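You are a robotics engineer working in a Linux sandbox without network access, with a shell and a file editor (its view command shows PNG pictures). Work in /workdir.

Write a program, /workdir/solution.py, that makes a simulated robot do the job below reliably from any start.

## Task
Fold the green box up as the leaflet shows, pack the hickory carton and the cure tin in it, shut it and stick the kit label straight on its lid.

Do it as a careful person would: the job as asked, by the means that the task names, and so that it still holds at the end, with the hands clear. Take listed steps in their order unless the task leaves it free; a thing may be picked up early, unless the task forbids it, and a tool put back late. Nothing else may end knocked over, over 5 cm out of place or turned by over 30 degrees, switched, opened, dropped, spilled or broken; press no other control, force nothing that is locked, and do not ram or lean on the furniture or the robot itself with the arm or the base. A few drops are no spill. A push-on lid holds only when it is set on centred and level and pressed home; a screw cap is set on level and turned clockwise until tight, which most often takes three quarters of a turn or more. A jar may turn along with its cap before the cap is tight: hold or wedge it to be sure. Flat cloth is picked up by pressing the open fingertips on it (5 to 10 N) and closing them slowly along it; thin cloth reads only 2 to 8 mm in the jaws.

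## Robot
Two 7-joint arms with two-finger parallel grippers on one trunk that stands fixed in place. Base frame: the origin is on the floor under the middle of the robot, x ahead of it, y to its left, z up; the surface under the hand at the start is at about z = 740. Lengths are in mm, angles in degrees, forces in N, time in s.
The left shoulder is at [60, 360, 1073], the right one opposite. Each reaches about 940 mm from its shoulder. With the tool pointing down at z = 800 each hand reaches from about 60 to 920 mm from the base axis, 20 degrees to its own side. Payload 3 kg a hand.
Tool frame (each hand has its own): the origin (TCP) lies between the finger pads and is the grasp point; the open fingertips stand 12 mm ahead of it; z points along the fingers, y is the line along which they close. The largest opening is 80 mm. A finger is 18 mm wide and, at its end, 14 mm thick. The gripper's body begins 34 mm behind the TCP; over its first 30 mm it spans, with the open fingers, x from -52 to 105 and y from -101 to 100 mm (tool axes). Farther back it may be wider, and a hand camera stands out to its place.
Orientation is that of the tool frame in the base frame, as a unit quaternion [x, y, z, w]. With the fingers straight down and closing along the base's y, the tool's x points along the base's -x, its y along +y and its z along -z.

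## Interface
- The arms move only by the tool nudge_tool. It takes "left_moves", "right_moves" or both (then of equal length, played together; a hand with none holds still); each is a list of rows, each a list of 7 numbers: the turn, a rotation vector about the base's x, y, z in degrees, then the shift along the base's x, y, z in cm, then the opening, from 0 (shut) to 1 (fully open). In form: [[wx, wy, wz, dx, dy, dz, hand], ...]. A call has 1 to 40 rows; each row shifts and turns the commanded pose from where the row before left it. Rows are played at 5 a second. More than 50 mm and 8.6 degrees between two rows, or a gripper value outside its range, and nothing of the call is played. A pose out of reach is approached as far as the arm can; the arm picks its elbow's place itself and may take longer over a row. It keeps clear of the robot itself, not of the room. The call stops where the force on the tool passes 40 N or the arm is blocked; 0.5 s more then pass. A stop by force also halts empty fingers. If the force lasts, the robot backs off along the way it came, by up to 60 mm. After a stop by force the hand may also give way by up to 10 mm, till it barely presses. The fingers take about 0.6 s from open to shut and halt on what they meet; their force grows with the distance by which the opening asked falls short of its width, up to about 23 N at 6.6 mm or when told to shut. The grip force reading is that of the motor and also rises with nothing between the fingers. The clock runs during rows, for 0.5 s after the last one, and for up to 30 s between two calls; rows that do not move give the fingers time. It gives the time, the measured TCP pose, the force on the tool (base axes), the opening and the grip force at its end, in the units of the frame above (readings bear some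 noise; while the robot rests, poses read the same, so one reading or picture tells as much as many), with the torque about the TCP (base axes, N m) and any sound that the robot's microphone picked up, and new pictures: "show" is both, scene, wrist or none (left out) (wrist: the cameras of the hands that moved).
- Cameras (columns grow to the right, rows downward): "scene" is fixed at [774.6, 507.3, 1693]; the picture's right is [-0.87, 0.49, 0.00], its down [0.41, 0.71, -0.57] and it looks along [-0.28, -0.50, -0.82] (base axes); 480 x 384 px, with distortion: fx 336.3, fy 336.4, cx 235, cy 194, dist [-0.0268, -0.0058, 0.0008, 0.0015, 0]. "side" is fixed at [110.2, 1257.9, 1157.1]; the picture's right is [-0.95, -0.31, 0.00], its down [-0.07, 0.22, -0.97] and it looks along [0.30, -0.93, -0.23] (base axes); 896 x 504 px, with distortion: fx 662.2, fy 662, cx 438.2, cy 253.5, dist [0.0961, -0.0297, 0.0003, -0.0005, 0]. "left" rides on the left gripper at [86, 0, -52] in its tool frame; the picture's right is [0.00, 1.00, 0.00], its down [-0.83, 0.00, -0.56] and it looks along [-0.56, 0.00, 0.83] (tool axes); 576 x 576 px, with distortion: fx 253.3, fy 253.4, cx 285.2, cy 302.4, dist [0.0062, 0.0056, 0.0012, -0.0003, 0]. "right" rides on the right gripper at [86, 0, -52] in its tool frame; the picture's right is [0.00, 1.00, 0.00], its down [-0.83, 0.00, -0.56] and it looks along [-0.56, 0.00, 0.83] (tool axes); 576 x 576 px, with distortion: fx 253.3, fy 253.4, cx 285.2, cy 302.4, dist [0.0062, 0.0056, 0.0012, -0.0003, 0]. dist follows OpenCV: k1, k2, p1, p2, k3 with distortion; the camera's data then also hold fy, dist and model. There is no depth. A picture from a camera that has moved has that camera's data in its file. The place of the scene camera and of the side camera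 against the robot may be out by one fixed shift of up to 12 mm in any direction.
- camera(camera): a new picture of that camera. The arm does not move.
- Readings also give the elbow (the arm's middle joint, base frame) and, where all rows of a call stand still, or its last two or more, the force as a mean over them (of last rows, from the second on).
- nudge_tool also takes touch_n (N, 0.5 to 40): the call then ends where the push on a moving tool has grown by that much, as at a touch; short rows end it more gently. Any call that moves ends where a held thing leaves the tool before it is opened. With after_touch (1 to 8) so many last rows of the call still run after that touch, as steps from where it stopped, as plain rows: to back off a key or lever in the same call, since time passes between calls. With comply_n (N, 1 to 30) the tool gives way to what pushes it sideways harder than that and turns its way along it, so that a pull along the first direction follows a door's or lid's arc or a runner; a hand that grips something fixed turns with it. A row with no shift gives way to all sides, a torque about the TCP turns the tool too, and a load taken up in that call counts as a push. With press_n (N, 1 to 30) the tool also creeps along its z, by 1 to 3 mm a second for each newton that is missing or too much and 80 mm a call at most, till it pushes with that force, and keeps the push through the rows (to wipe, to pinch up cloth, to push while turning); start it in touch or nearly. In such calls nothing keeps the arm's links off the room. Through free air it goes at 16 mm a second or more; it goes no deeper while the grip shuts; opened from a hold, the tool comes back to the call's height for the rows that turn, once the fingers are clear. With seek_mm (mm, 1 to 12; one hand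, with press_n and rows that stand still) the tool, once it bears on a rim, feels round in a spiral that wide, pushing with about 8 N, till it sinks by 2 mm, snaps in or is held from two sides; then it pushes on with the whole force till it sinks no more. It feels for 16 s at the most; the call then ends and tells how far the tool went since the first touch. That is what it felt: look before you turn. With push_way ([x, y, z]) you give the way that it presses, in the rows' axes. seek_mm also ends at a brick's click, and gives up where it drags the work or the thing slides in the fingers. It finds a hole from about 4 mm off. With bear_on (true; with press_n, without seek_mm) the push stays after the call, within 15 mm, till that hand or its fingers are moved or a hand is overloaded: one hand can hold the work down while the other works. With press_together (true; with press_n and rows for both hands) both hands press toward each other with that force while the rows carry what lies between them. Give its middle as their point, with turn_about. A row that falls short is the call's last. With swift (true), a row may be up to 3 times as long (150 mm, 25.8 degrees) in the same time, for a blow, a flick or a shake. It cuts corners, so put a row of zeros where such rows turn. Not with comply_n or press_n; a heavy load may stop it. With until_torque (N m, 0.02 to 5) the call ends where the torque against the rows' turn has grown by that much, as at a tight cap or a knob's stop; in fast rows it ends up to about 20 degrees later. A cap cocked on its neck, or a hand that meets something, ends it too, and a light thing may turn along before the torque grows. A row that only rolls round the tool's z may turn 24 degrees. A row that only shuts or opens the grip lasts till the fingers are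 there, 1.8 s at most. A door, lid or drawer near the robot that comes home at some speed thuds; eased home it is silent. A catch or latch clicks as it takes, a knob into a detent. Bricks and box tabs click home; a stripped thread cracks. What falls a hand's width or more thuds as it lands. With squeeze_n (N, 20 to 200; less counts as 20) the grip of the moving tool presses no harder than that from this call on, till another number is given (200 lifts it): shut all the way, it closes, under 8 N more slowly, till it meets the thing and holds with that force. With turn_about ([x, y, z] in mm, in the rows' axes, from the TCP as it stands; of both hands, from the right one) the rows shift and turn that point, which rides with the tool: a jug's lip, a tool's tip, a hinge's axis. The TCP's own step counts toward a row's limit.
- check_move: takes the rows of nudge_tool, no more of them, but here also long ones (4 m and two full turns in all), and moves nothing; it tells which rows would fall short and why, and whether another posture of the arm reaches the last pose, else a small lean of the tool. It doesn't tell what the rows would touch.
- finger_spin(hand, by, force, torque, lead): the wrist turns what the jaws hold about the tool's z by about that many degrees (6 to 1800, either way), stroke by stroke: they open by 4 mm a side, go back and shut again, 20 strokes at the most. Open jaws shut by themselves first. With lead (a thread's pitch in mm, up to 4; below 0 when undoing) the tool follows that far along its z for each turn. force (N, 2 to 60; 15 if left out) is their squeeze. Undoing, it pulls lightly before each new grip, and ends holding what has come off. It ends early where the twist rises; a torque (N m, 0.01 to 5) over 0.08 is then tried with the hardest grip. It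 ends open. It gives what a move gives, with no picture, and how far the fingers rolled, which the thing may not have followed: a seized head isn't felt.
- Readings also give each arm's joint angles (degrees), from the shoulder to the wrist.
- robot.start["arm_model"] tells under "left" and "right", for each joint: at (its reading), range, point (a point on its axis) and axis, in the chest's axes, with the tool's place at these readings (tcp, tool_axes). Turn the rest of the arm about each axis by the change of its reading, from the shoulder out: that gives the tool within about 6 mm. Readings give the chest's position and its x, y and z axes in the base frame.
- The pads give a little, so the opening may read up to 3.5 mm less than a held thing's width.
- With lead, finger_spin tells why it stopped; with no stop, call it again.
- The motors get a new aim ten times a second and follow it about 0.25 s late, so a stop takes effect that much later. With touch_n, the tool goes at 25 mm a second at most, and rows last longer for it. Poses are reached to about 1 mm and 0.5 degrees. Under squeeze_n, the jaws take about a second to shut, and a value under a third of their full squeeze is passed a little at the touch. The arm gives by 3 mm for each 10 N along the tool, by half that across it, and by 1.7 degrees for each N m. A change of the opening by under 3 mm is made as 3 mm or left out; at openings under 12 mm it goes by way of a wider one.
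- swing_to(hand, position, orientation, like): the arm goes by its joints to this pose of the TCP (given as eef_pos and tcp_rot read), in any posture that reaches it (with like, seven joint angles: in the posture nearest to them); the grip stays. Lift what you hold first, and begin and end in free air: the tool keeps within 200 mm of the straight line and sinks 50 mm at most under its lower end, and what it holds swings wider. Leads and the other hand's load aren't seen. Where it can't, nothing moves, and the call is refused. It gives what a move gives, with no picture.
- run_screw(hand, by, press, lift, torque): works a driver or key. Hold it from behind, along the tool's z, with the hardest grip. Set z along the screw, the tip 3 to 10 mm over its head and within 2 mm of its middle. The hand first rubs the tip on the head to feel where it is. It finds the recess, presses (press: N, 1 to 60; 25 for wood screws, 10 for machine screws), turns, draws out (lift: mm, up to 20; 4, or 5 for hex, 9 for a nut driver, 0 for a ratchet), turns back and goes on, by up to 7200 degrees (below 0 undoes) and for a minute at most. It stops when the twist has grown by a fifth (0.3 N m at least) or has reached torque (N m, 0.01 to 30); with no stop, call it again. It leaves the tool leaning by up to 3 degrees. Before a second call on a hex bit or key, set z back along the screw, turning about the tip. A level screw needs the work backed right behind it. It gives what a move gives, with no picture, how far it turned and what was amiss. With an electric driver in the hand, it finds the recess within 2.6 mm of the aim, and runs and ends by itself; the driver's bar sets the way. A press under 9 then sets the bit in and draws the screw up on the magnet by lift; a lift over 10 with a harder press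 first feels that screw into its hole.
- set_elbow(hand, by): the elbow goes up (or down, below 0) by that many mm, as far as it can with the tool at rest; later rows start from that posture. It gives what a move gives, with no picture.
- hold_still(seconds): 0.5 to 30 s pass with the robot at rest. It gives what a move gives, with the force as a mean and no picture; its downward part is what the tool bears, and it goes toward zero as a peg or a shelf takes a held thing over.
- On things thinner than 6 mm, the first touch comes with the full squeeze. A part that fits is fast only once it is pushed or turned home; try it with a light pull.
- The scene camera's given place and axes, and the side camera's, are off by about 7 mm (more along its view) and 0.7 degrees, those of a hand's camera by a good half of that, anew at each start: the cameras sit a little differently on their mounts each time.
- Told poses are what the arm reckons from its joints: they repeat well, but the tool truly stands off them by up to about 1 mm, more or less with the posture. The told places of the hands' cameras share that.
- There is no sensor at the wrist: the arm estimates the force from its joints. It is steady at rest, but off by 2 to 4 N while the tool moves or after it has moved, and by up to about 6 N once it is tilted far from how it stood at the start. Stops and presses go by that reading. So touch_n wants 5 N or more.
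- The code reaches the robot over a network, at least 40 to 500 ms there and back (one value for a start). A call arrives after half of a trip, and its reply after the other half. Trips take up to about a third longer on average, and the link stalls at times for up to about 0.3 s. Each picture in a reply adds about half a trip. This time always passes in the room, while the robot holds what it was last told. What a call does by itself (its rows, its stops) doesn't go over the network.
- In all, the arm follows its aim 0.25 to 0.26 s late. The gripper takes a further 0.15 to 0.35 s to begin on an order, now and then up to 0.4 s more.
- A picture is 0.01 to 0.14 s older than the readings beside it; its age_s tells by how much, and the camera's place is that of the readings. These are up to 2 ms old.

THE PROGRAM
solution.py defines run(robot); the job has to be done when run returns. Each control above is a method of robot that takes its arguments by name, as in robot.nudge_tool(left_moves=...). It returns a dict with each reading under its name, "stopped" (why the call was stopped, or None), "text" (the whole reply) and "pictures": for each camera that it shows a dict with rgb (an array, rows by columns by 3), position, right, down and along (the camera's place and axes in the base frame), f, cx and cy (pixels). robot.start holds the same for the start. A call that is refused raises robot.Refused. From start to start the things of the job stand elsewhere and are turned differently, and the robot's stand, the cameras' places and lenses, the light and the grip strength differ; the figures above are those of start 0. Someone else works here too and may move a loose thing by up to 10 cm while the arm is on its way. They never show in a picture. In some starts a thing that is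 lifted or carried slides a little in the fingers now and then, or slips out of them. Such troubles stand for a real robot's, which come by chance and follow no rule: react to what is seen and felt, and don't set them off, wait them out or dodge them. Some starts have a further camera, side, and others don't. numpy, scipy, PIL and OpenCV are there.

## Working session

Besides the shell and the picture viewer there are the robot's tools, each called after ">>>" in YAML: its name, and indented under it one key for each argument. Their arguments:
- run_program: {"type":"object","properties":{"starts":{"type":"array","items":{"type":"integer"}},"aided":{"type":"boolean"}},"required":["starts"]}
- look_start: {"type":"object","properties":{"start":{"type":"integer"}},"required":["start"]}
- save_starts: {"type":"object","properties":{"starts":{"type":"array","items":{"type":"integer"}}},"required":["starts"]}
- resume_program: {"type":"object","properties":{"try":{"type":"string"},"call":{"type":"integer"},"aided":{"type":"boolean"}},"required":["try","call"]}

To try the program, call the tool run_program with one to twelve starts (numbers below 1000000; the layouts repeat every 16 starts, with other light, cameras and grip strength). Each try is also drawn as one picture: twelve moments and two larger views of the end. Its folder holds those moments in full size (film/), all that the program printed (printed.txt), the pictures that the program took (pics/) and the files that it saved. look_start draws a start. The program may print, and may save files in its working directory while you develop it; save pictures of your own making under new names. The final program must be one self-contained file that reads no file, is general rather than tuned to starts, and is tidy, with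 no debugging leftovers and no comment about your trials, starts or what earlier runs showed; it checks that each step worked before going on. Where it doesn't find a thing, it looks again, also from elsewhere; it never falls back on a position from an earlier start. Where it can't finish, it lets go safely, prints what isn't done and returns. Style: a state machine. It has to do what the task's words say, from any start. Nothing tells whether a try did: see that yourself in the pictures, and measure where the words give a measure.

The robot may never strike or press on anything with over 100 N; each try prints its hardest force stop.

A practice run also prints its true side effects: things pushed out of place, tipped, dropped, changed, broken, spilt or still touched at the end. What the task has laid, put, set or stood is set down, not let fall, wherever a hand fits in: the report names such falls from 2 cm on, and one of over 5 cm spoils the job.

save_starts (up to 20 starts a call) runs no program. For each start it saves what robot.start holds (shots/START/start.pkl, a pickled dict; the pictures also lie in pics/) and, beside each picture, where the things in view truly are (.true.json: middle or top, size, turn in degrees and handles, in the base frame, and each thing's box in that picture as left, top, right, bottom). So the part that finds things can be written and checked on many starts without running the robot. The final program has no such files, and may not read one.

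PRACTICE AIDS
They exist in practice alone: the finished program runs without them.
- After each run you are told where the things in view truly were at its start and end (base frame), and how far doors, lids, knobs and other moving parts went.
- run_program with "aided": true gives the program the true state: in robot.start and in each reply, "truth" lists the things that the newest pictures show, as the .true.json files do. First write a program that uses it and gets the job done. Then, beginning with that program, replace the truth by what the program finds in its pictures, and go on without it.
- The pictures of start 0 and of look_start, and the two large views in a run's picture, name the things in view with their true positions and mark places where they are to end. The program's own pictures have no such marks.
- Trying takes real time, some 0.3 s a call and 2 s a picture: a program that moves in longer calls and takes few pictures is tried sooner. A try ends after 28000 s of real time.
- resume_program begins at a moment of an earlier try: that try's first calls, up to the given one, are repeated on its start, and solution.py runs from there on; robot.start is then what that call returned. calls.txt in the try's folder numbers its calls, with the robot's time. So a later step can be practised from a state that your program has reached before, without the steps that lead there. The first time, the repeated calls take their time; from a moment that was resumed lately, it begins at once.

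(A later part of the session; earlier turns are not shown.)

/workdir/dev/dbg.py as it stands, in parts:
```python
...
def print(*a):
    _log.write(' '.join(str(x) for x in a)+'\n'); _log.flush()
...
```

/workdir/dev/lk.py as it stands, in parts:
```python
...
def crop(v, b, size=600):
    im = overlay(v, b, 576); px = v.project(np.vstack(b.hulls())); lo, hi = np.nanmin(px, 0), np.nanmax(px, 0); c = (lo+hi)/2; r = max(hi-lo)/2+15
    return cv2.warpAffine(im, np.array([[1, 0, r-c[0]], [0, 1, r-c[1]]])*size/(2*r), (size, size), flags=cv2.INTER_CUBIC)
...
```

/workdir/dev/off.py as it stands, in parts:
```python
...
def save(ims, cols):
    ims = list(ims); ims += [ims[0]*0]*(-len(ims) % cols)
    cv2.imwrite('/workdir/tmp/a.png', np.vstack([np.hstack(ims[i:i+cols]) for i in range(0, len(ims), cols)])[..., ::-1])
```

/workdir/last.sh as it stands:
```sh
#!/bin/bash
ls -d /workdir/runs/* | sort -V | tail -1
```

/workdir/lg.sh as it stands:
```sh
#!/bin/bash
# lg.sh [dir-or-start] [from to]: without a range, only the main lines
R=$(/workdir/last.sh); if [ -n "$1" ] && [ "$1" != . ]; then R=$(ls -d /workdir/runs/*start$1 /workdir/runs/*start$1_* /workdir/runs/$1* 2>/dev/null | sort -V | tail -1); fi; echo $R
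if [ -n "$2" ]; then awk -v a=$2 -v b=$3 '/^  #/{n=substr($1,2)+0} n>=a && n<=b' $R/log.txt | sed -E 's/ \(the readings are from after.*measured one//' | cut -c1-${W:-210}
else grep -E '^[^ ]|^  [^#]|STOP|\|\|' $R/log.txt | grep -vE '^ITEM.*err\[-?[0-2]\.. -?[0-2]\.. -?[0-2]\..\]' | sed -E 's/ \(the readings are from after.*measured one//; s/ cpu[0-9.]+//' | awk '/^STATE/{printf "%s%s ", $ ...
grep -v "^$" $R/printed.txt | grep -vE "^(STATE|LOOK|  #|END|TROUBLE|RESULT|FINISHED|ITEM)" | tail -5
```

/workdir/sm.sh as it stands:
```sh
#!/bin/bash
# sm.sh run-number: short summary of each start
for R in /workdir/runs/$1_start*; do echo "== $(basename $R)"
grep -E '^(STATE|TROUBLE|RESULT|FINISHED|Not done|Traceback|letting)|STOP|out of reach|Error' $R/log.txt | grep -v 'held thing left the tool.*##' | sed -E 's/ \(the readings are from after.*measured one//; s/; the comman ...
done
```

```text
truly, parts that move: green box right wall top turns from 90 (shut) to 0 (open) degrees: -0 at the start, -0 to 88.3 on the way, 88.3 at the end; green box right inner wall turns from 90 (shut) to 0 (open) degrees: -0 at the start, -0 to 109.3 on the way, 91.1 at the end; green box right outer wall turns from 90 (shut) to 0 (open) degrees: 0 at the start, 0 to 91.7 on the way, 89.6 at the end; green box left front ear turns from 90 (shut) to 0 (open) degrees: -0 at the start, -51.9 to 158.8 on the way, 89.6 at the end; green box right back ear turns from 90 (shut) to 0 (open) degrees: 0 at the start, -2.4 to 164 on the way, 89.6 at the end; green box left inner wall turns from 90 (shut) to 0 (open) degrees: -0 at the start, -0 to 109.9 on the way, 90.1 at the end; green box left wall top turns from 90 (shut) to 0 (open) degrees: -0 at the start, -0 to 99.5 on the way, 89.3 at the end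; green box left outer wall turns from 90 (shut) to 0 (open) degrees: 0 at the start, 0 to 90.4 on the way, 89.6 at the end

start 200: the program ran to its end; ended at 941 s after 384 calls; force stops 1, the hardest at 40 N; side effects: none; picture: runs/130_start200/film.png
truly, at the start (base frame, mm): green box middle [512.0, 53.0, 741.0], turned -118.0 degrees; hickory carton middle [766.0, 357.0, 750.0], turned 112.0 degrees; green box inside top [516.0, 51.0, 743.0], turned -118.0 degrees; cure tin middle [595.0, 391.0, 750.0], turned 48.0 degrees; kit label middle [685.0, -277.0, 815.0], turned -65.0 degrees; green box left front ear middle [490.0, 218.0, 741.0], turned to -0.0 degrees (shut 90.0, open 0.0); green box left inner wall middle [613.0, 239.0, 741.0], turned to 0.0 degrees (shut 90.0, open 0.0); green box left wall top middle [596.0, 208.0, 741.0], turned to 0.0 degrees (shut 90.0, open 0.0); green box left outer wall middle [579.0, 177.0, 741.0], turned to 0.0 degrees (shut 90.0, open 0.0); green box right outer wall middle [445.0, -71.0, 741.0], turned to 0.0 degrees (shut 90.0, open 0.0); green box right wall top middle [428.0, -103.0, 741.0], turned to 0.0 degrees (shut 90.0, open 0.0); green box right front ear middle [362.0, -20.0, 741.0], turned to -0.0 degrees (shut 90.0, open 0.0); green box front wall middle [425.0, 100.0, 741.0], turned to 0.0 degrees (shut 90.0, open 0.0); green box right inner wall middle [411.0, -134.0, 741.0], turned to 0.0 degrees (shut 90.0, open 0.0); green box right back ear middle [534.0, -112.0, 741.0], turned to 0.0 degrees (shut 90.0, open 0.0); green box left back ear middle [662.0, 125.0, 741.0], turned to 0.0 degrees (shut 90.0, open 0.0)
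truly, at the end (base frame, mm): green box middle [502.0, 50.0, 741.0], turned -90.0 degrees; hickory carton middle [504.0, 11.0, 753.0], turned 179.0 degrees; green box inside top [506.0, 50.0, 743.0], turned -90.0 degrees; cure tin middle [503.0, 94.0, 753.0], turned 0.0 degrees; kit label middle [502.0, 34.0, 806.0], turned -91.0 degrees; green box right wall top middle [501.0, -55.0, 807.0], turned to 87.1 degrees (shut 90.0, open 0.0); green box left wall top middle [502.0, 156.0, 807.0], turned to 89.5 degrees (shut 90.0, open 0.0); green box right lid wing middle [502.0, -47.0, 780.0], turned to 90.2 degrees (shut 90.0, open 0.0); green box right outer wall middle [501.0, -58.0, 774.0], turned to 89.6 degrees (shut 90.0, open 0.0); green box left lid wing middle [503.0, 147.0, 780.0], turned to 91.1 degrees (shut 90.0, open 0.0); green box left outer wall middle [502.0, 159.0, 774.0], turned to 89.6 degrees (shut 90.0, open 0.0); green box right inner wall middle [501.0, -51.0, 775.0], turned to 92.2 degrees (shut 90.0, open 0.0); green box right back ear middle [537.0, -55.0, 772.0], turned to 89.6 degrees (shut 90.0, open 0.0); green box left inner wall middle [502.0, 152.0, 775.0], turned to 89.9 degrees (shut 90.0, open 0.0); green box left back ear middle [539.0, 155.0, 772.0], turned to 89.6 degrees (shut 90.0, open 0.0); green box right front ear middle [464.0, -55.0, 773.0], turned to 89.6 degrees (shut 90.0, open 0.0)
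truly, parts that move: green box left front ear turns from 90 (shut) to 0 (open) degrees: -0 at the start, -50.8 to 159.7 on the way, 89.6 at the end; green box left inner wall turns from 90 (shut) to 0 (open) degrees: 0 at the start, 0 to 108.9 on the way, 89.9 at the end; green box left wall top turns from 90 (shut) to 0 (open) degrees: 0 at the start, 0 to 99.3 on the way, 89.5 at the end; green box left outer wall turns from 90 (shut) to 0 (open) degrees: 0 at the start, 0 to 90.4 on the way, 89.6 at the end; green box right outer wall turns from 90 (shut) to 0 (open) degrees: 0 at the start, 0 to 91.1 on the way, 89.6 at the end; green box right wall top turns from 90 (shut) to 0 (open) degrees: 0 at the start, -0.1 to 92.9 on the way, 87.1 at the end; green box right front ear turns from 90 (shut) to 0 (open) degrees: -0 at the start, -49.2 to 160.3 on the way, 89.6 at the end; green box front wall turns from 90 (shut) to 0 (open) degrees: 0 at the start, 0 to 153 on the way, 89.4 at the end

start 201: the program ran to its end; ended at 968 s after 348 calls; force stops 0; side effects: none; picture: runs/130_start201/film.png
truly, at the start (base frame, mm): green box middle [527.0, -31.0, 742.0], turned -64.0 degrees; hickory carton middle [655.0, 325.0, 750.0], turned -121.0 degrees; green box inside top [531.0, -29.0, 743.0], turned -64.0 degrees; cure tin middle [513.0, 359.0, 750.0], turned 60.0 degrees; kit label middle [452.0, -319.0, 815.0], turned -111.0 degrees; green box right front ear middle [499.0, -195.0, 742.0], turned to -0.0 degrees (shut 90.0, open 0.0); label feeder middle [477.0, -329.0, 777.0], turned -111.0 degrees; green box right outer wall middle [589.0, -157.0, 742.0], turned to 0.0 degrees (shut 90.0, open 0.0); green box right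 wall top middle [605.0, -189.0, 742.0], turned to -0.0 degrees (shut 90.0, open 0.0); green box right inner wall middle [621.0, -221.0, 742.0], turned to -0.0 degrees (shut 90.0, open 0.0); green box front wall middle [438.0, -74.0, 742.0], turned to -0.0 degrees (shut 90.0, open 0.0); green box right back ear middle [674.0, -109.0, 742.0], turned to -0.0 degrees (shut 90.0, open 0.0); green box back wall middle [616.0, 13.0, 742.0], turned to 0.0 degrees (shut 90.0, open 0.0); green box left lid wing middle [651.0, 166.0, 742.0], turned to 0.0 degrees (shut 90.0, open 0.0); green box left back ear middle [555.0, 134.0, 742.0], turned to -0.0 degrees (shut 90.0, open 0.0); crisp maple rasher middle [578.0, 660.0, 815.0], turned 0.0 degrees
truly, at the end (base frame, mm): green box middle [501.0, 50.0, 741.0], turned -90.0 degrees; hickory carton middle [504.0, 10.0, 753.0], turned 179.0 degrees; green box inside top [505.0, 50.0, 743.0], turned -90.0 degrees; cure tin middle [504.0, 93.0, 753.0], turned 0.0 degrees; kit label middle [502.0, 30.0, 806.0], turned -90.0 degrees; green box right wall top middle [501.0, -55.0, 807.0], turned to 89.5 degrees (shut 90.0, open 0.0); green box left wall top middle [502.0, 156.0, 807.0], turned to 89.4 degrees (shut 90.0, open 0.0); label feeder middle [476.0, -328.0, 777.0], turned -111.0 degrees; green box right outer wall middle [501.0, -58.0, 774.0], turned to 89.6 degrees (shut 90.0, open 0.0); green box right lid wing middle [501.0, -46.0, 780.0], turned to 92.3 degrees (shut 90.0, open 0.0); green box left lid wing middle [502.0, 147.0, 780.0], turned to 91.7 degrees (shut 90.0, open 0.0); green box left outer wall middle [502.0, 159.0, 774.0], turned to 89.6 degrees (shut 90.0, open 0.0); green box right inner wall middle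 [501.0, -51.0, 775.0], turned to 89.8 degrees (shut 90.0, open 0.0); green box right back ear middle [537.0, -55.0, 772.0], turned to 89.6 degrees (shut 90.0, open 0.0); green box left inner wall middle [502.0, 152.0, 775.0], turned to 89.9 degrees (shut 90.0, open 0.0); green box left back ear middle [538.0, 155.0, 772.0], turned to 89.6 degrees (shut 90.0, open 0.0)
truly, parts that move: green box right front ear turns from 90 (shut) to 0 (open) degrees: -0 at the start, -49.5 to 160.9 on the way, 89.6 at the end; green box right outer wall turns from 90 (shut) to 0 (open) degrees: 0 at the start, 0 to 90.5 on the way, 89.6 at the end; green box right wall top turns from 90 (shut) to 0 (open) degrees: -0 at the start, -0.1 to 95.7 on the way, 89.5 at the end; green box right inner wall turns from 90 (shut) to 0 (open) degrees: -0 at the start, -0 to 109.7 on the way, 89.8 at the end; green box front wall turns from 90 (shut) to 0 (open) degrees: -0 at the start, -0 to 153.3 on the way, 89.4 at the end; green box right back ear turns from 90 (shut) to 0 (open) degrees: -0 at the start, -2.2 to 164.7 on the way, 89.6 at the end; green box back wall turns from 90 (shut) to 0 (open) degrees: 0 at the start, 0 to 91.2 on the way, 90.6 at the end; green box left lid wing turns from 90 (shut) to 0 (open) degrees: 0 at the start, 0 to 165.1 on the way, 91.7 at the end

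start 202: the program ran to its end; ended at 869 s after 355 calls; force stops 1, the hardest at 40 N; side effects: none; picture: runs/130_start202/film.png
truly, at the start (base frame, mm): green box middle [510.0, -61.0, 741.0], turned -108.0 degrees; hickory carton middle [704.0, 317.0, 750.0], turned -80.0 degrees; green box inside top [513.0, -63.0, 743.0], turned -108.0 degrees; cure tin middle [487.0, 320.0, 750.0], turned 86.0 degrees; kit label middle [632.0, -426.0, 815.0], turned -74.0 degrees; green box right back ear middle [561.0, -220.0, 741.0], turned to 0.0 degrees (shut 90.0, open 0.0); label feeder middle [657.0, -418.0, 777.0], turned -74.0 degrees; green box right inner wall middle [444.0, -263.0, 741.0], turned to 0.0 degrees (shut 90.0, open 0.0); green box right wall top middle [455.0, -230.0, 741.0], turned to 0.0 degrees (shut 90.0, open 0.0); green box right lid wing middle [661.0, -238.0, 741.0], turned to 0.0 degrees (shut 90.0, open 0.0); green box right outer wall middle [466.0, -196.0, 741.0], turned to 0.0 degrees (shut 90.0, open 0.0); green box left inner wall middle [575.0, 140.0, 741.0], turned to 0.0 degrees (shut 90.0, open 0.0); green box left wall top middle [564.0, 107.0, 741.0], turned to 0.0 degrees (shut 90.0, open 0.0); green box back wall middle [604.0, -92.0, 741.0], turned to -0.0 degrees (shut 90.0, open 0.0); green box left outer wall middle [553.0, 73.0, 741.0], turned to 0.0 degrees (shut 90.0, open 0.0); green box lid middle [697.0, -122.0, 741.0], turned to -0.0 degrees (shut 90.0, open 0.0)
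truly, at the end (base frame, mm): green box middle [499.0, 49.0, 741.0], turned -90.0 degrees; hickory carton middle [501.0, 9.0, 753.0], turned 0.0 degrees; green box inside top [503.0, 49.0, 743.0], turned -90.0 degrees; cure tin middle [500.0, 91.0, 753.0], turned 0.0 degrees; kit label middle [500.0, 30.0, 806.0], turned -91.0 degrees; green box left wall top middle [500.0, 155.0, 806.0], turned to 90.6 degrees (shut 90.0, open 0.0); green box right wall top middle [498.0, -56.0, 807.0], turned to 84.0 degrees (shut 90.0, open 0.0); green box left lid wing middle [500.0, 146.0, 780.0], turned to 90.2 degrees (shut 90.0, open 0.0); green box left outer wall middle [500.0, 158.0, 774.0], turned to 89.6 degrees (shut 90.0, open 0.0); green box right lid wing middle [499.0, -48.0, 780.0], turned to 90.3 degrees (shut 90.0, open 0.0); green box right outer wall middle [498.0, -59.0, 774.0], turned to 89.6 degrees (shut 90.0, open 0.0); green box left inner wall middle [500.0, 151.0, 774.0], turned to 88.8 degrees (shut 90.0, open 0.0); green box left back ear middle [536.0, 154.0, 772.0], turned to 89.6 degrees (shut 90.0, open 0.0); green box right inner wall middle [498.0, -52.0, 775.0], turned to 95.3 degrees (shut 90.0, open 0.0); green box right back ear middle [534.0, -56.0, 772.0], turned to 89.6 degrees (shut 90.0, open 0.0); green box left front ear middle [463.0, 155.0, 773.0], turned to 89.6 degrees (shut 90.0, open 0.0)
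truly, parts that move: green box right back ear turns from 90 (shut) to 0 (open) degrees: 0 at the start, -2.1 to 162.8 on the way, 89.6 at the end; green box right inner wall turns from 90 (shut) to 0 (open) degrees: 0 at the start, 0 to 111.1 on the way, 95.3 at the end; green box right wall top turns from 90 (shut) to 0 (open) degrees: 0 at the start, -0.1 to 84.8 on the way, 84 at the end; green box right lid wing turns from 90 (shut) to 0 (open) degrees: 0 at the start, 0 to 165.6 on the way, 90.3 at the end; green box right outer wall turns from 90 (shut) to 0 (open) degrees: 0 at the start, 0 to 91.3 on the way, 89.6 at the end; green box left inner wall turns from 90 (shut) to 0 (open) degrees: 0 at the start, 0 to 108.7 on the way, 88.8 at the end; green box left wall top turns from 90 (shut) to 0 (open) degrees: 0 at the start, 0 to 99.3 on the way, 90.6 at the end; green box back wall turns from 90 (shut) to 0 (open) degrees: -0 at the start, -0 to 91.2 on the way, 90.6 at the end

start 203: the program ran to its end; ended at 836 s after 339 calls; force stops 0; side effects: none; picture: runs/130_start203/film.png
truly, at the start (base frame, mm): green box middle [464.0, -93.0, 741.0], turned -114.0 degrees; hickory carton middle [402.0, 269.0, 750.0], turned 119.0 degrees; green box inside top [467.0, -95.0, 743.0], turned -114.0 degrees; cure tin middle [523.0, 375.0, 750.0], turned -172.0 degrees; kit label middle [452.0, -461.0, 815.0], turned -85.0 degrees; green box right back ear middle [498.0, -257.0, 741.0], turned to 0.0 degrees (shut 90.0, open 0.0); green box right lid wing middle [594.0, -285.0, 741.0], turned to 0.0 degrees (shut 90.0, open 0.0); label feeder middle [478.0, -459.0, 777.0], turned -85.0 degrees; green box right wall top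 middle [391.0, -255.0, 741.0], turned to 0.0 degrees (shut 90.0, open 0.0); green box right outer wall middle [406.0, -222.0, 741.0], turned to 0.0 degrees (shut 90.0, open 0.0); green box right inner wall middle [377.0, -287.0, 741.0], turned to 0.0 degrees (shut 90.0, open 0.0); green box back wall middle [554.0, -134.0, 741.0], turned to -0.0 degrees (shut 90.0, open 0.0); green box lid middle [643.0, -174.0, 741.0], turned to -0.0 degrees (shut 90.0, open 0.0); green box left inner wall middle [551.0, 100.0, 741.0], turned to 0.0 degrees (shut 90.0, open 0.0); green box left front ear middle [430.0, 70.0, 741.0], turned to -0.0 degrees (shut 90.0, open 0.0); green box left wall top middle [536.0, 68.0, 741.0], turned to 0.0 degrees (shut 90.0, open 0.0)
truly, at the end (base frame, mm): green box middle [501.0, 50.0, 741.0], turned -90.0 degrees; hickory carton middle [503.0, 8.0, 753.0], turned 179.0 degrees; green box inside top [505.0, 50.0, 743.0], turned -90.0 degrees; cure tin middle [502.0, 90.0, 753.0], turned -180.0 degrees; kit label middle [503.0, 29.0, 806.0], turned -90.0 degrees; green box right wall top middle [501.0, -55.0, 807.0], turned to 88.7 degrees (shut 90.0, open 0.0); green box left wall top middle [501.0, 155.0, 807.0], turned to 90.4 degrees (shut 90.0, open 0.0); green box right lid wing middle [502.0, -47.0, 780.0], turned to 89.8 degrees (shut 90.0, open 0.0); green box left lid wing middle [501.0, 146.0, 780.0], turned to 91.3 degrees (shut 90.0, open 0.0); green box left outer wall middle [501.0, 158.0, 774.0], turned to 89.6 degrees (shut 90.0, open 0.0); green box right outer wall middle [501.0, -59.0, 774.0], turned to 89.6 degrees (shut 90.0, open 0.0); green box right inner wall middle [501.0, -52.0, 775.0], turned to 90.7 degrees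 (shut 90.0, open 0.0); green box left inner wall middle [501.0, 151.0, 774.0], turned to 89.0 degrees (shut 90.0, open 0.0); green box left back ear middle [537.0, 155.0, 772.0], turned to 89.6 degrees (shut 90.0, open 0.0); green box right back ear middle [538.0, -55.0, 772.0], turned to 89.6 degrees (shut 90.0, open 0.0); green box right front ear middle [465.0, -55.0, 773.0], turned to 89.6 degrees (shut 90.0, open 0.0)
truly, parts that move: green box right back ear turns from 90 (shut) to 0 (open) degrees: 0 at the start, -2.2 to 162.5 on the way, 89.6 at the end; green box right lid wing turns from 90 (shut) to 0 (open) degrees: 0 at the start, 0 to 164.5 on the way, 89.8 at the end; green box right wall top turns from 90 (shut) to 0 (open) degrees: 0 at the start, 0 to 88.9 on the way, 88.7 at the end; green box right outer wall turns from 90 (shut) to 0 (open) degrees: 0 at the start, 0 to 91 on the way, 89.6 at the end; green box right inner wall turns from 90 (shut) to 0 (open) degrees: 0 at the start, 0 to 107.9 on the way, 90.7 at the end; green box back wall turns from 90 (shut) to 0 (open) degrees: -0 at the start, -0 to 91.2 on the way, 90.6 at the end; green box lid turns from 90 (shut) to 0 (open) degrees: -0 at the start, -67.6 to 91.5 on the way, 91.5 at the end; green box left inner wall turns from 90 (shut) to 0 (open) degrees: 0 at the start, 0 to 101.5 on the way, 89 at the end

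start 204: the program ran to its end; ended at 960 s after 373 calls; force stops 1, the hardest at 40 N; side effects: none; picture: runs/130_start204/film.png
truly, at the start (base frame, mm): green box middle [722.0, 80.0, 742.0], turned 70.0 degrees; hickory carton middle [671.0, 468.0, 750.0], turned 157.0 degrees; green box inside top [719.0, 82.0, 743.0], turned 70.0 degrees; cure tin middle [503.0, 339.0, 750.0], turned 119.0 degrees; kit label middle [699.0, -276.0, 815.0], turned -54.0 degrees; label feeder middle [720.0, -261.0, 777.0], turned -54.0 degrees; green box left inner wall middle [650.0, -119.0, 742.0], turned to -0.0 degrees (shut 90.0, open 0.0); green box left wall top middle [662.0, -86.0, 742.0], turned to -0.0 degrees (shut 90.0, open 0.0); green box left outer wall middle [674.0, -52.0, 742.0], turned to 0.0 degrees (shut 90.0, open 0.0); green box right lid wing middle [578.0, 262.0, 742.0], turned to -0.0 degrees (shut 90.0, open 0.0); green box tuck flap middle [450.0, 179.0, 742.0], turned to 0.0 degrees (shut 90.0, open 0.0); green box left front ear middle [768.0, -80.0, 742.0], turned to -0.0 degrees (shut 90.0, open 0.0); green box left back ear middle [584.0, -13.0, 742.0], turned to -0.0 degrees (shut 90.0, open 0.0); green box lid middle [538.0, 147.0, 742.0], turned to -0.0 degrees (shut 90.0, open 0.0); green box left lid wing middle [495.0, 34.0, 742.0], turned to -0.0 degrees (shut 90.0, open 0.0); green box right back ear middle [677.0, 240.0, 742.0], turned to -0.0 degrees (shut 90.0, open 0.0)
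truly, at the end (base frame, mm): green box middle [521.0, 54.0, 741.0], turned -92.0 degrees; hickory carton middle [523.0, 12.0, 753.0], turned 179.0 degrees; green box inside top [525.0, 54.0, 743.0], turned -92.0 degrees; cure tin middle [523.0, 95.0, 753.0], turned 179.0 degrees; kit label middle [521.0, 35.0, 806.0], turned -92.0 degrees; green box left wall top middle [524.0, 160.0, 807.0], turned to 87.2 degrees (shut 90.0, open 0.0); green box right wall top middle [518.0, -51.0, 807.0], turned to 88.3 degrees (shut 90.0, open 0.0); green box left lid wing middle [524.0, 151.0, 780.0], turned to 90.2 degrees (shut 90.0, open 0.0); green box left outer wall middle [524.0, 163.0, 774.0], turned to 89.6 degrees (shut 90.0, open 0.0); green box right lid wing middle [519.0, -42.0, 780.0], turned to 91.6 degrees (shut 90.0, open 0.0); green box right outer wall middle [518.0, -54.0, 774.0], turned to 89.6 degrees (shut 90.0, open 0.0); green box left inner wall middle [524.0, 156.0, 775.0], turned to 92.2 degrees (shut 90.0, open 0.0); green box right back ear middle [555.0, -52.0, 772.0], turned to 89.6 degrees (shut 90.0, open 0.0); green box left back ear middle [560.0, 159.0, 772.0], turned to 89.6 degrees (shut 90.0, open 0.0); green box right inner wall middle [518.0, -47.0, 775.0], turned to 91.0 degrees (shut 90.0, open 0.0); green box left front ear middle [487.0, 161.0, 773.0], turned to 89.6 degrees (shut 90.0, open 0.0)
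truly, parts that move: green box left inner wall turns from 90 (shut) to 0 (open) degrees: -0 at the start, -0 to 109.1 on the way, 92.2 at the end; green box left wall top turns from 90 (shut) to 0 (open) degrees: -0 at the start, -0 to 99.3 on the way, 87.2 at the end; green box left outer wall turns from 90 (shut) to 0 (open) degrees: 0 at the start, 0 to 90.4 on the way, 89.6 at the end; green box right lid wing turns from 90 (shut) to 0 (open) degrees: -0 at the start, -0 to 167.4 on the way, 91.6 at the end; green box tuck flap turns from 90 (shut) to 0 (open) degrees: 0 at the start, -0.8 to 112.6 on the way, 88.1 at the end; green box left front ear turns from 90 (shut) to 0 (open) degrees: -0 at the start, -37.8 to 162.1 on the way, 89.6 at the end; green box left back ear turns from 90 (shut) to 0 (open) degrees: -0 at the start, -1.2 to 158.6 on the way, 89.6 at the end; green box lid turns from 90 (shut) to 0 (open) degrees: -0 at the start, -67.4 to 91.5 on the way, 91.5 at the end

start 205: the program ran to its end; ended at 826 s after 344 calls; force stops 0; side effects: none; picture: runs/130_start205/film.png
truly, at the start (base frame, mm): green box middle [557.0, 100.0, 741.0], turned -84.0 degrees; hickory carton middle [721.0, 413.0, 750.0], turned -80.0 degrees; green box inside top [561.0, 101.0, 743.0], turned -84.0 degrees; cure tin middle [501.0, 439.0, 750.0], turned 119.0 degrees; kit label middle [673.0, -256.0, 815.0], turned -63.0 degrees; green box left inner wall middle [534.0, 311.0, 741.0], turned to 0.0 degrees (shut 90.0, open 0.0); green box left wall top middle [538.0, 276.0, 741.0], turned to 0.0 degrees (shut 90.0, open 0.0); green box left front ear middle [446.0, 224.0, 741.0], turned to -0.0 degrees (shut 90.0,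 open 0.0); green box left outer wall middle [542.0, 240.0, 741.0], turned to 0.0 degrees (shut 90.0, open 0.0); green box left back ear middle [640.0, 245.0, 741.0], turned to 0.0 degrees (shut 90.0, open 0.0); green box right front ear middle [475.0, -44.0, 741.0], turned to -0.0 degrees (shut 90.0, open 0.0); green box front wall middle [459.0, 89.0, 741.0], turned to 0.0 degrees (shut 90.0, open 0.0); green box right outer wall middle [573.0, -40.0, 741.0], turned to 0.0 degrees (shut 90.0, open 0.0); green box right wall top middle [577.0, -75.0, 741.0], turned to 0.0 degrees (shut 90.0, open 0.0); green box right inner wall middle [581.0, -111.0, 741.0], turned to 0.0 degrees (shut 90.0, open 0.0); green box left lid wing middle [741.0, 243.0, 741.0], turned to 0.0 degrees (shut 90.0, open 0.0)
truly, at the end (base frame, mm): green box middle [500.0, 61.0, 741.0], turned -91.0 degrees; hickory carton middle [503.0, 19.0, 753.0], turned -1.0 degrees; green box inside top [504.0, 61.0, 743.0], turned -91.0 degrees; cure tin middle [504.0, 102.0, 753.0], turned 180.0 degrees; kit label middle [500.0, 41.0, 806.0], turned -91.0 degrees; green box right wall top middle [498.0, -44.0, 807.0], turned to 87.5 degrees (shut 90.0, open 0.0); green box left wall top middle [501.0, 166.0, 807.0], turned to 90.1 degrees (shut 90.0, open 0.0); green box right lid wing middle [499.0, -36.0, 780.0], turned to 90.2 degrees (shut 90.0, open 0.0); green box right outer wall middle [498.0, -47.0, 774.0], turned to 89.6 degrees (shut 90.0, open 0.0); green box left outer wall middle [501.0, 170.0, 774.0], turned to 89.6 degrees (shut 90.0, open 0.0); green box left lid wing middle [502.0, 157.0, 780.0], turned to 92.8 degrees (shut 90.0, open 0.0); green box right inner wall middle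 [498.0, -40.0, 775.0], turned to 91.9 degrees (shut 90.0, open 0.0); green box right back ear middle [535.0, -44.0, 772.0], turned to 89.6 degrees (shut 90.0, open 0.0); green box left inner wall middle [501.0, 162.0, 774.0], turned to 89.3 degrees (shut 90.0, open 0.0); green box left back ear middle [538.0, 166.0, 772.0], turned to 89.6 degrees (shut 90.0, open 0.0); green box right front ear middle [462.0, -43.0, 773.0], turned to 89.6 degrees (shut 90.0, open 0.0)
truly, parts that move: green box left inner wall turns from 90 (shut) to 0 (open) degrees: 0 at the start, 0 to 108.3 on the way, 89.3 at the end; green box left wall top turns from 90 (shut) to 0 (open) degrees: 0 at the start, 0 to 99.4 on the way, 90.1 at the end; green box left front ear turns from 90 (shut) to 0 (open) degrees: -0 at the start, -53.4 to 159 on the way, 89.6 at the end; green box left outer wall turns from 90 (shut) to 0 (open) degrees: 0 at the start, 0 to 90.4 on the way, 89.6 at the end; green box left back ear turns from 90 (shut) to 0 (open) degrees: 0 at the start, -1.3 to 160.8 on the way, 89.6 at the end; green box right front ear turns from 90 (shut) to 0 (open) degrees: -0 at the start, -50.5 to 160.4 on the way, 89.6 at the end; green box front wall turns from 90 (shut) to 0 (open) degrees: 0 at the start, 0 to 153.7 on the way, 89.4 at the end; green box right outer wall turns from 90 (shut) to 0 (open) degrees: 0 at the start, 0 to 90.9 on the way, 89.6 at the end

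start 207: the program ran to its end; ended at 1027 s after 362 calls; force stops 3, the hardest at 40 N; side effects: tb chilli was pushed out of place; picture: runs/130_start207/film.png
truly, at the start (base frame, mm): green box middle [512.0, -95.0, 742.0], turned 81.0 degrees; hickory carton middle [476.0, 314.0, 750.0], turned -141.0 degrees; green box inside top [508.0, -95.0, 743.0], turned 81.0 degrees; cure tin middle [389.0, 196.0, 750.0], turned -91.0 degrees; kit label middle [573.0, -451.0, 815.0], turned -89.0 degrees; green box right inner wall middle [547.0, 114.0, 742.0], turned to -0.0 degrees (shut 90.0, open 0.0); green box right wall top middle [541.0, 79.0, 742.0], turned to -0.0 degrees (shut 90.0, open 0.0); green box right back ear middle [438.0, 54.0, 742.0], turned to -0.0 degrees (shut 90.0, open 0.0); green box right outer wall middle [535.0, 44.0, 742.0], turned to -0.0 degrees (shut 90.0, open 0.0); green box left wall top middle [483.0, -270.0, 742.0], turned to -0.0 degrees (shut 90.0, open 0.0); green box left inner wall middle [478.0, -305.0, 742.0], turned to -0.0 degrees (shut 90.0, open 0.0); green box left outer wall middle [489.0, -235.0, 742.0], turned to 0.0 degrees (shut 90.0, open 0.0); green box left front ear middle [587.0, -244.0, 742.0], turned to -0.0 degrees (shut 90.0, open 0.0); label feeder middle [599.0, -450.0, 777.0], turned -89.0 degrees; green box left back ear middle [394.0, -213.0, 742.0], turned to -0.0 degrees (shut 90.0, open 0.0); green box right lid wing middle [337.0, 57.0, 742.0], turned to 0.0 degrees (shut 90.0, open 0.0)
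truly, at the end (base frame, mm): green box middle [500.0, 48.0, 741.0], turned -91.0 degrees; hickory carton middle [504.0, 7.0, 753.0], turned 180.0 degrees; green box inside top [504.0, 48.0, 743.0], turned -91.0 degrees; cure tin middle [503.0, 89.0, 753.0], turned 0.0 degrees; kit label middle [500.0, 30.0, 806.0], turned -92.0 degrees; green box left wall top middle [501.0, 153.0, 807.0], turned to 89.9 degrees (shut 90.0, open 0.0); green box right wall top middle [499.0, -57.0, 807.0], turned to 88.6 degrees (shut 90.0, open 0.0); green box left outer wall middle [501.0, 157.0, 774.0], turned to 89.6 degrees (shut 90.0, open 0.0); green box left lid wing middle [502.0, 144.0, 780.0], turned to 91.9 degrees (shut 90.0, open 0.0); green box right outer wall middle [499.0, -60.0, 774.0], turned to 89.6 degrees (shut 90.0, open 0.0); green box right lid wing middle [500.0, -48.0, 780.0], turned to 92.6 degrees (shut 90.0, open 0.0); green box left inner wall middle [501.0, 150.0, 774.0], turned to 89.4 degrees (shut 90.0, open 0.0); green box right inner wall middle [500.0, -53.0, 775.0], turned to 90.8 degrees (shut 90.0, open 0.0); green box right back ear middle [536.0, -57.0, 772.0], turned to 89.6 degrees (shut 90.0, open 0.0); green box left back ear middle [538.0, 153.0, 772.0], turned to 89.6 degrees (shut 90.0, open 0.0); green box left front ear middle [465.0, 154.0, 773.0], turned to 89.6 degrees (shut 90.0, open 0.0)
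truly, parts that move: green box right inner wall turns from 90 (shut) to 0 (open) degrees: -0 at the start, -0 to 109.7 on the way, 90.8 at the end; green box right wall top turns from 90 (shut) to 0 (open) degrees: -0 at the start, -0.1 to 93.6 on the way, 88.6 at the end; green box right back ear turns from 90 (shut) to 0 (open) degrees: -0 at the start, -2.1 to 162.6 on the way, 89.6 at the end; green box right outer wall turns from 90 (shut) to 0 (open) degrees: -0 at the start, -0 to 91.4 on the way, 89.6 at the end; green box left wall top turns from 90 (shut) to 0 (open) degrees: -0 at the start, -0 to 99.4 on the way, 89.9 at the end; green box left inner wall turns from 90 (shut) to 0 (open) degrees: -0 at the start, -0 to 109.4 on the way, 89.4 at the end; green box left outer wall turns from 90 (shut) to 0 (open) degrees: 0 at the start, 0 to 90.4 on the way, 89.6 at the end; green box left front ear turns from 90 (shut) to 0 (open) degrees: -0 at the start, -49.7 to 161.3 on the way, 89.6 at the end
```

```bash
cd /workdir && ./sm.sh 130 | cut -c1-380 | head -80
```

```text
== 130_start197
survey#0 clear_table#4x3 place_blank#26x2 raise_front#34
  #45 prise_front_wall:1211 t=118 | r[6.5 -139.1 17.1] F[-1 -0 3] g0.0 STOP: stopped in row 11 (left hand): the force on the tool passed its limit at 40 N ##  box[0 3] y-0 raise_front#67 raise_back#69
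  #87 fold_back_wall:1275 t=222 | l[-18.8 308.9 82.8] F[-2 -0 2] g0.0 STOP: stopped in row 6 (right hand): the force on the tool passed its limit at 40 N ## lid=2 Rfe=-23 box[-0 -4] y1 raise_back#92 fold_ears#94x3 raise_sides#127x3 roll_right#159x2 roll_left#178x2 pack#200x3 fold_wings#227x4 fold_tuck#263x2 shut#281x2 stick_label#300 press_label#325 finish#348
RESULT kit label[19 -1 66] y-1 t2; cure tin[-40 4 13] y-90 t0; hickory carton[42 3 13] y-88 t0; [804.0, 808.0] 
FINISHED #349 t=900 
== 130_start198
survey#0 clear_table#4x3 place_blank#26
  #32 place_blank:1759 t=79 | l[572.0 283.8 1.1] F[0 4 1] g0.7 | r[497.4 -115.7 1.0] F[-1 -2 -0] g0.0 STOP: stopped in row 12 (left hand): the force on the tool passed its limit at 40 N ##  box[527 81] y-75 place_blank#34 raise_front#35x2 raise_back#68x2 fold_ears#93x3 raise_sides#123x3 roll_right#155x2 roll_left#174x2 pack#198x3 fold_wings#225x4 fold_tuck#261x2 shut#280x2 stic
RESULT kit label[19 -2 66] y0 t2; cure tin[-41 3 13] y-90 t0; hickory carton[41 3 13] y89 t0; [804.0, 808.0] 
FINISHED #343 t=849 
== 130_start199
survey#0 clear_table#4x2 place_blank#15x2 raise_front#23x2 raise_back#51x2 fold_ears#76x3 raise_sides#109x3 roll_right#141x2 roll_left#160x2 pack#182x3 fold_wings#210x4 fold_tuck#247x2 shut#265x2 stick_label#283 press_label#305 finish#327
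RESULT kit label[20 1 66] y0 t2; cure tin[-41 4 13] y-90 t0; hickory carton[41 6 13] y-90 t0; [804.0, 808.0] 
FINISHED #328 t=811 
== 130_start200
survey#0 clear_table#4x3 place_blank#26
  #32 place_blank:1759 t=78 | l[517.2 269.3 1.9] F[-4 3 12] g0.0 | r[520.0 -141.1 1.3] F[1 -0 2] g6.2 STOP: stopped in row 5 (right hand): the force on the tool passed its limit at 40 N ##  box[522 66] y-116 place_blank#34 raise_front#35
TROUBLE raise_front the front wall does not come up raise_front#59x2 raise_back#92x2 fold_ears#119x3 raise_sides#149x3 roll_right#181x2 roll_left#215x2 pack#239x3 fold_wings#266x4 fold_tuck#303x2 shut#321x2 stick_label#339 press_label#361 finish#383
RESULT kit label[16 -0 66] y-1 t2; cure tin[-44 1 13] y-90 t0; hickory carton[39 2 13] y89 t0; [804.0, 808.0] 
FINISHED #384 t=941 
== 130_start201
survey#0 clear_table#4x2
TROUBLE clear_table stopped in row 1 (left hand): the held thing left the tool clear_table#23x2 place_blank#34x2 raise_front#41x2 raise_back#69x2 fold_ears#95x3 raise_sides#125x3 roll_right#157x2 roll_left#180x2 pack#202x3 fold_wings#229x4 fold_tuck#266x2 shut#284x2 stick_label#302 press_label#325 finish#347
RESULT kit label[20 1 66] y0 t2; cure tin[-43 3 13] y-90 t0; hickory carton[40 3 13] y89 t0; [804.0, 808.0] 
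FINISHED #348 t=967 
== 130_start202
survey#0 clear_table#4x3 place_blank#26x2 raise_front#34
TROUBLE raise_front the front wall does not come up raise_front#58x2 raise_back#80x2 fold_ears#105x3 raise_sides#135x3 roll_right#167x2 roll_left#186
  #202 play:1363 t=519 | l[-104.6 -28.0 21.8] F[1 -2 1] g14.2 STOP: stopped in row 2 (left hand): the force on the tool passed its limit at 40 N ## F=90 RT=84 RI=95 box[1 1] y0 roll_left#208 pack#210x3 fold_wings#237x4 fold_tuck#274x2 shut#292x2 stick_label#310 press_label#332 finish#354
RESULT kit label[19 1 66] y-1 t2; cure tin[-42 1 13] y-90 t0; hickory carton[40 2 13] y-90 t0; RT=84 RI=95 [804.0, 808.0] 
FINISHED #355 t=869 
== 130_start203
survey#0 clear_table#4x3 place_blank#26x2 raise_front#35x2 raise_back#63x2 fold_ears#89x3 raise_sides#119x3 roll_right#151x2 roll_left#170x2 pack#194x3 fold_wings#222x4 fold_tuck#258x2 shut#276x2 stick_label#294 press_label#316 finish#338
RESULT kit label[21 2 66] y0 t2; cure tin[-40 1 13] y-90 t0; hickory carton[42 2 13] y89 t0; [804.0, 808.0] 
FINISHED #339 t=836 
== 130_start204
survey#0 clear_table#4x3 place_blank#26x5 raise_front#53
  #65 prise_front_wall:1211 t=172 | r[5.7 -135.5 21.2] F[2 -1 -1] g0.0 STOP: stopped in row 13 (left hand): the force on the tool passed its limit at 40 N ## F=4 box[0 7] y1 
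TROUBLE raise_front the front wall does not come up raise_front#80x2 raise_back#101x2 fold_ears#126x3 raise_sides#157x3 roll_right#189x2 roll_left#208x2 pack#230x3 fold_wings#257x4 fold_tuck#293x2 shut#310x2 stick_label#328 press_label#350 finish#372
RESULT kit label[19 1 66] y0 t2; cure tin[-41 1 13] y-89 t0; hickory carton[42 3 13] y-89 t0; [804.0, 808.0] 
FINISHED #373 t=959 
== 130_start205
survey#0 clear_table#4x3 place_blank#26x2 raise_front#35x2 raise_back#65x2 fold_ears#91x3 raise_sides#121x3 roll_right#153x2 roll_left#174x2 pack#198x3 fold_wings#226x4 fold_tuck#262x2 shut#281x2 stick_label#299 press_label#321 finish#343
RESULT kit label[20 0 66] y0 t2; cure tin[-41 3 13] y-89 t0; hickory carton[42 4 13] y-90 t0; [804.0, 808.0] 
FINISHED #344 t=826 
== 130_start207
survey#0 clear_table#4x3 place_blank#26x2
  #41 place_blank:1759 t=130 | l[408.4 334.6 1.2] F[1 -3 1] g6.8 | r[684.1 -31.3 1.1] F[3 0 -0] g0.0 STOP: stopped in row 6 (left hand): the force on the tool passed its limit at 40 N ##  box[505 58] y-2 
  #42 place_blank:1759 t=134 | l[521.3 357.6 1.1] F[-0 -2 1] g0.0 | r[589.7 -101.5 1.0] F[2 1 0] g0.0 STOP: stopped in row 13 (left hand): the force on the tool passed its limit at 40 N ##  box[473 69] y-31 
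TROUBLE place_blank stopped in row 13 (left hand): the force on the tool passed its limit at 40 N place_blank#45x2 raise_front#54x2 raise_back#81x2 fold_ears#107x3 raise_sides#140x3 roll_right#172x2 roll_left#191x2 pack#215x3 fold_wings#243x4 fold_tuck#279x2 shut#298x2 stick_label#316 press_label#338
  #358 press_on_lid:1519 t=1016 | l[19.4 -45.0 64.9] F[1 1 1] g39.5 STOP: stopped in row 5 (left hand): the force on the tool passed its limit at 40 N ## F=89 B=91 lid=92 tk=88 Lw=92 Rw=93 box[1 0] y-0 label[19.0 0.7 66.0] y-1.5 t finish#361
RESULT kit label[18 0 66] y-1 t2; cure tin[-41 2 13] y-89 t0; hickory carton[41 5 13] y-89 t0; [804.0, 808.0] 
FINISHED #362 t=1026 
```

View /workdir/runs/130_start207/film.png

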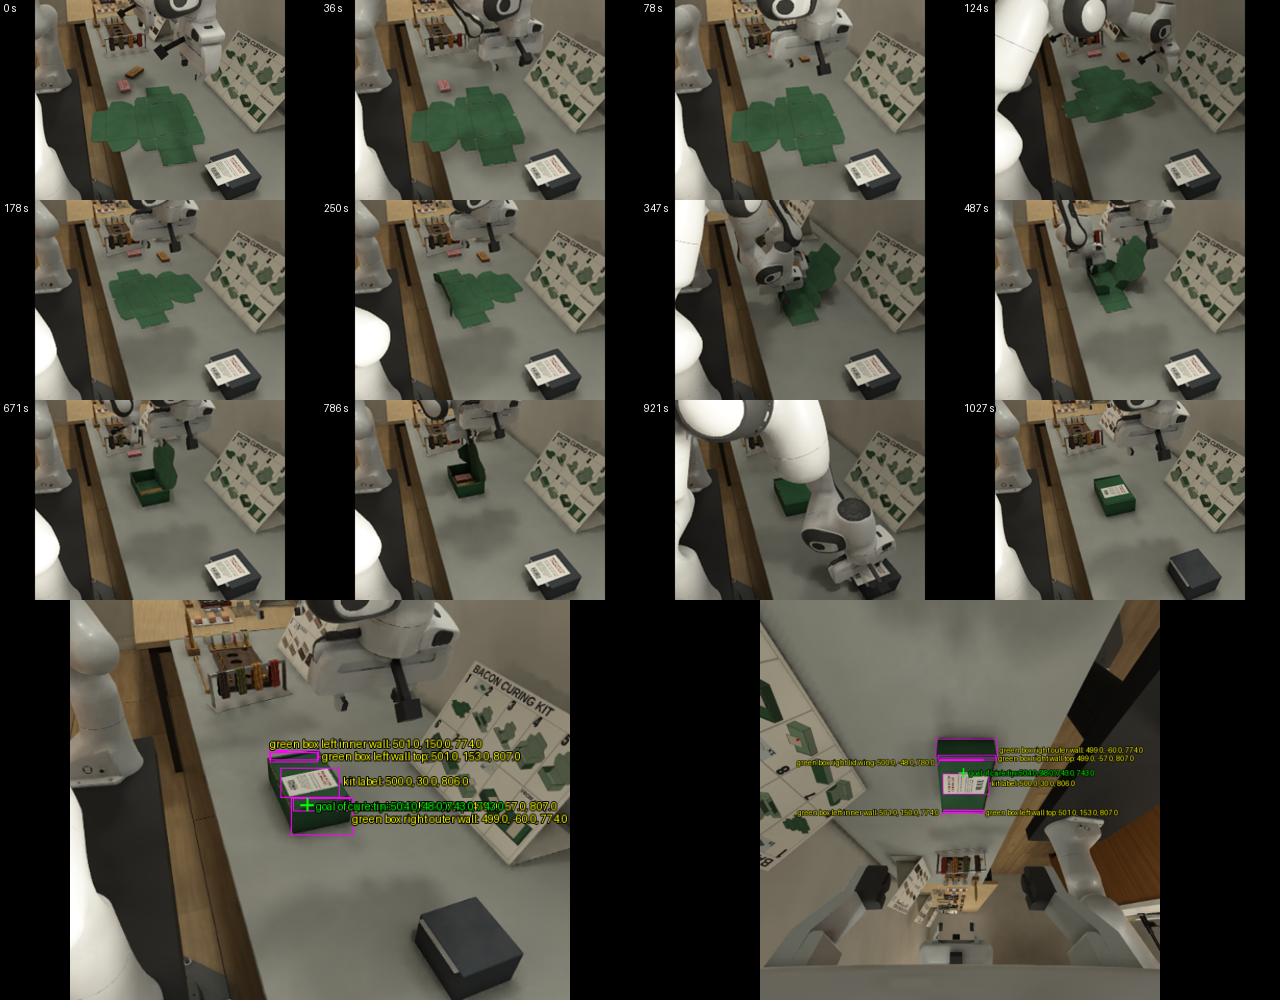

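```bash
cd /workdir && ls runs/130_start207 runs/130_start207/film | head -40; W=200 ./lg.sh 130_start207 0 27 | cut -c1-210
```

```text
runs/130_start207:
calls.txt
film
film.png
held328.pkl
item222.pkl
item236.pkl
log.txt
look027.pkl
look036.pkl
look046.pkl
look053.pkl
look080.pkl
look106.pkl
look123.pkl
look140.pkl
look156.pkl
look172.pkl
look191.pkl
look214.pkl
look228.pkl
look242.pkl
look256.pkl
look265.pkl
look278.pkl
look296.pkl
look316.pkl
look339.pkl
look362.pkl
pics
printed.txt
solution.py
state000.bin
state004.bin
state015.bin
state026.bin
state035.bin
state045.bin
state052.bin
state054.bin
/workdir/runs/130_start207
STATE survey #0 t=0
  #1 snap:1624 t=2 | l[400.1 300.0 300.1] F[0 -2 1] g80.2 | r[399.5 -150.0 300.0] F[2 -2 -1] g80.2 ##  box[512 -95] y81
  #2 snap:1624 t=6 | l[539.5 329.7 300.5] F[1 -0 -0] g80.2 | r[540.5 -100.9 300.2] F[-0 0 -1] g80.2 ##  box[512 -95] y81
  #3 snap:1624 t=13 | l[540.5 199.7 300.5] F[1 -1 1] g80.2 | r[540.7 -199.8 300.4] F[1 1 -2] g80.2 ##  box[512 -95] y81
FIT find_label 1.00 [573.0 -450.2 -88.7 76.7]
ITEM hickory carton (array([474, 315, 39]), 21) err[-1.5 1.0 0.0]
ITEM cure tin (array([389, 197, -91]), 21) err[0.0 0.8 0.0]
  #4 survey:1710 t=19 | l[499.1 299.5 300.0] F[1 -2 -0] g80.2 ##  box[512 -95] y81
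STATE clear_table #4 t=19
  #5 snap:1624 t=21 | l[454.5 315.3 190.3] F[1 -1 -0] g80.2 ##  box[512 -95] y81
ITEM hickory carton (array([475, 313, 39]), 21) err[-0.8 -1.0 0.0]
  #6 snap:1624 t=24 | l[475.2 313.4 80.6] F[1 -2 0] g80.2 ##  box[512 -95] y81
ITEM hickory carton (array([477, 315, 39]), 21) err[0.8 1.0 0.0]
  #7 pick:2035 t=26 | l[475.5 312.4 28.8] F[1 -2 -0] g80.2 ##  box[512 -95] y81
  #8 pick:2036 t=28 | l[475.1 313.2 3.5] F[1 -2 0] g80.2 ##  box[512 -95] y81
  #9 pick:2037 t=30 | l[475.0 313.2 4.0] F[1 -2 0] g50.9 ##  box[512 -95] y81
  #10 pick:2041 t=32 | l[474.7 313.2 37.7] F[2 -2 -2] g50.9 ##  box[512 -95] y81
  #11 clear_table:1727 t=36 | l[696.4 442.8 37.8] F[0 -0 -0] g50.9 ##  box[512 -95] y81
  #12 set_down:2047 t=38 | l[696.9 444.6 19.0] F[0 -0 2] g50.9 ##  box[512 -95] y81
  #13 set_down:2048 t=40 | l[695.4 443.6 4.0] F[1 -1 2] g50.9 TOUCH ##  box[512 -95] y81
  #14 set_down:2049 t=42 | l[695.7 444.7 59.3] F[1 -0 -1] g79.8 ##  box[512 -95] y81
  #15 snap:1624 t=46 | l[676.1 443.6 190.3] F[0 -1 -1] g79.8 ##  box[512 -95] y81
ITEM hickory carton (array([696, 443, -90]), 21) err[1.5 0.0 0.0]
STATE clear_table #15 t=46
  #16 snap:1624 t=50 | l[399.3 199.8 190.3] F[1 -1 -0] g79.8 ##  box[512 -95] y81
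ITEM cure tin (array([390, 197, -90]), 21) err[0.5 0.8 1.0]
  #17 snap:1624 t=54 | l[389.6 196.9 80.3] F[1 -1 1] g79.8 ##  box[512 -95] y81
ITEM cure tin (array([389, 195, -90]), 21) err[-0.2 -0.8 1.0]
  #18 pick:2035 t=56 | l[389.3 196.9 29.3] F[0 -1 1] g79.8 J[28 14 -3 156 -27 15 -39][4 -6 14 128 2 58 -73] ##  box[512 -95] y81
  #19 pick:2036 t=58 | l[389.8 196.2 3.7] F[1 -0 1] g79.8 J[32 20 -8 155 -28 10 -37][4 -6 14 128 2 58 -73] ##  box[512 -95] y81
  #20 pick:2037 t=61 | l[389.8 196.3 3.8] F[1 -0 0] g54.0 J[32 20 -8 155 -28 10 -37][4 -6 14 128 2 58 -73] ##  box[512 -95] y81
  #21 pick:2041 t=62 | l[389.3 197.3 38.0] F[2 -2 -1] g54.0 J[29 12 -4 157 -24 16 -42][4 -6 14 128 2 58 -73] ##  box[512 -95] y81
  #22 clear_table:1727 t=66 | l[531.1 548.1 38.4] F[0 -0 -1] g54.0 ##  box[512 -95] y81
  #23 set_down:2047 t=67 | l[532.8 547.5 17.7] F[1 -2 -0] g54.0 ##  box[512 -95] y81
  #24 set_down:2048 t=69 | l[532.1 547.7 3.8] F[-0 -2 2] g54.0 ##  box[512 -95] y81
  #25 set_down:2049 t=71 | l[531.6 547.7 57.5] F[2 -3 -1] g80.2 ##  box[512 -95] y81
  #26 snap:1624 t=73 | l[511.9 548.5 190.8] F[0 -2 0] g80.2 ##  box[512 -95] y81
ITEM cure tin (array([534, 549, 0]), 21) err[0.5 0.8 0.0]
STATE clear_table #26 t=73
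STATE place_blank #26 t=73
  #27 snap:1624 t=78 | l[-249.6 20.4 360.2] F[3 1 -1] g80.2 | r[250.3 19.9 360.1] F[0 0 0] g80.2 ##  box[95 92] y171
LOOK #27 q=0.90 [512 -95 81] cpu0.2 err[-0.1 0.1 -0.4]
```

```bash
cd /workdir && ls runs/130_start207/film; ls runs/130_start207/pics | head -70 | tr '\n' ' '; python3 - <<'E'
from PIL import Image
import glob
fs=sorted(glob.glob('/workdir/runs/130_start207/film/*'))
print([ (f.split('/')[-1], Image.open(f).size) for f in fs][:3])
ims=[Image.open(f).convert('RGB') for f in fs if f.endswith(('png','jpg'))][:12]
W,H=ims[0].size
out=Image.new('RGB',(4*440,3*330))
for i,im in enumerate(ims):
    out.paste(im.crop((int(W*0.12),0,int(W*0.62),int(H*0.47))).resize((440,330),Image.LANCZOS),((i%4)*440,(i//4)*330))
out.save('/workdir/tmp/a.png')
E
```

```text
00_0s.png
01_36s.png
02_78s.png
03_124s.png
04_178s.png
05_250s.png
06_347s.png
07_487s.png
08_671s.png
09_786s.png
10_921s.png
11_1027s.png
000_left.json 000_left.png 000_right.json 000_right.png 000_scene.json 000_scene.png 000_side.json 000_side.png 001_left.json 001_left.png 001_right.json 001_right.png 002_left.json 002_left.png 002_right.json 002_right.png 004_left.json 004_left.png 004_right.json 004_right.png 008_left.json 008_left.png 009_left.json 009_left.png 022_left.json 022_left.png 023_left.json 023_left.png 025_left.json 025_left.png 037_left.json 037_left.png 038_left.json 038_left.png 038_right.json 038_right.png 052_left.json 052_left.png 052_right.json 052_right.png 067_left.json 067_left.png 067_right.json 067_right.png 076_left.json 076_left.png 076_right.json 076_right.png 109_left.json 109_left.png 109_right.json 109_right.png 140_left.json 140_left.png 140_right.json 140_right.png 159_left.json 159_left.png 159_right.json 159_right.png 179_left.json 179_left.png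 179_right.json 179_right.png 197_left.json 197_left.png 197_right.json 197_right.png 214_left.json 214_left.png [('00_0s.png', (640, 400)), ('01_36s.png', (640, 400)), ('02_78s.png', (640, 400))]
```

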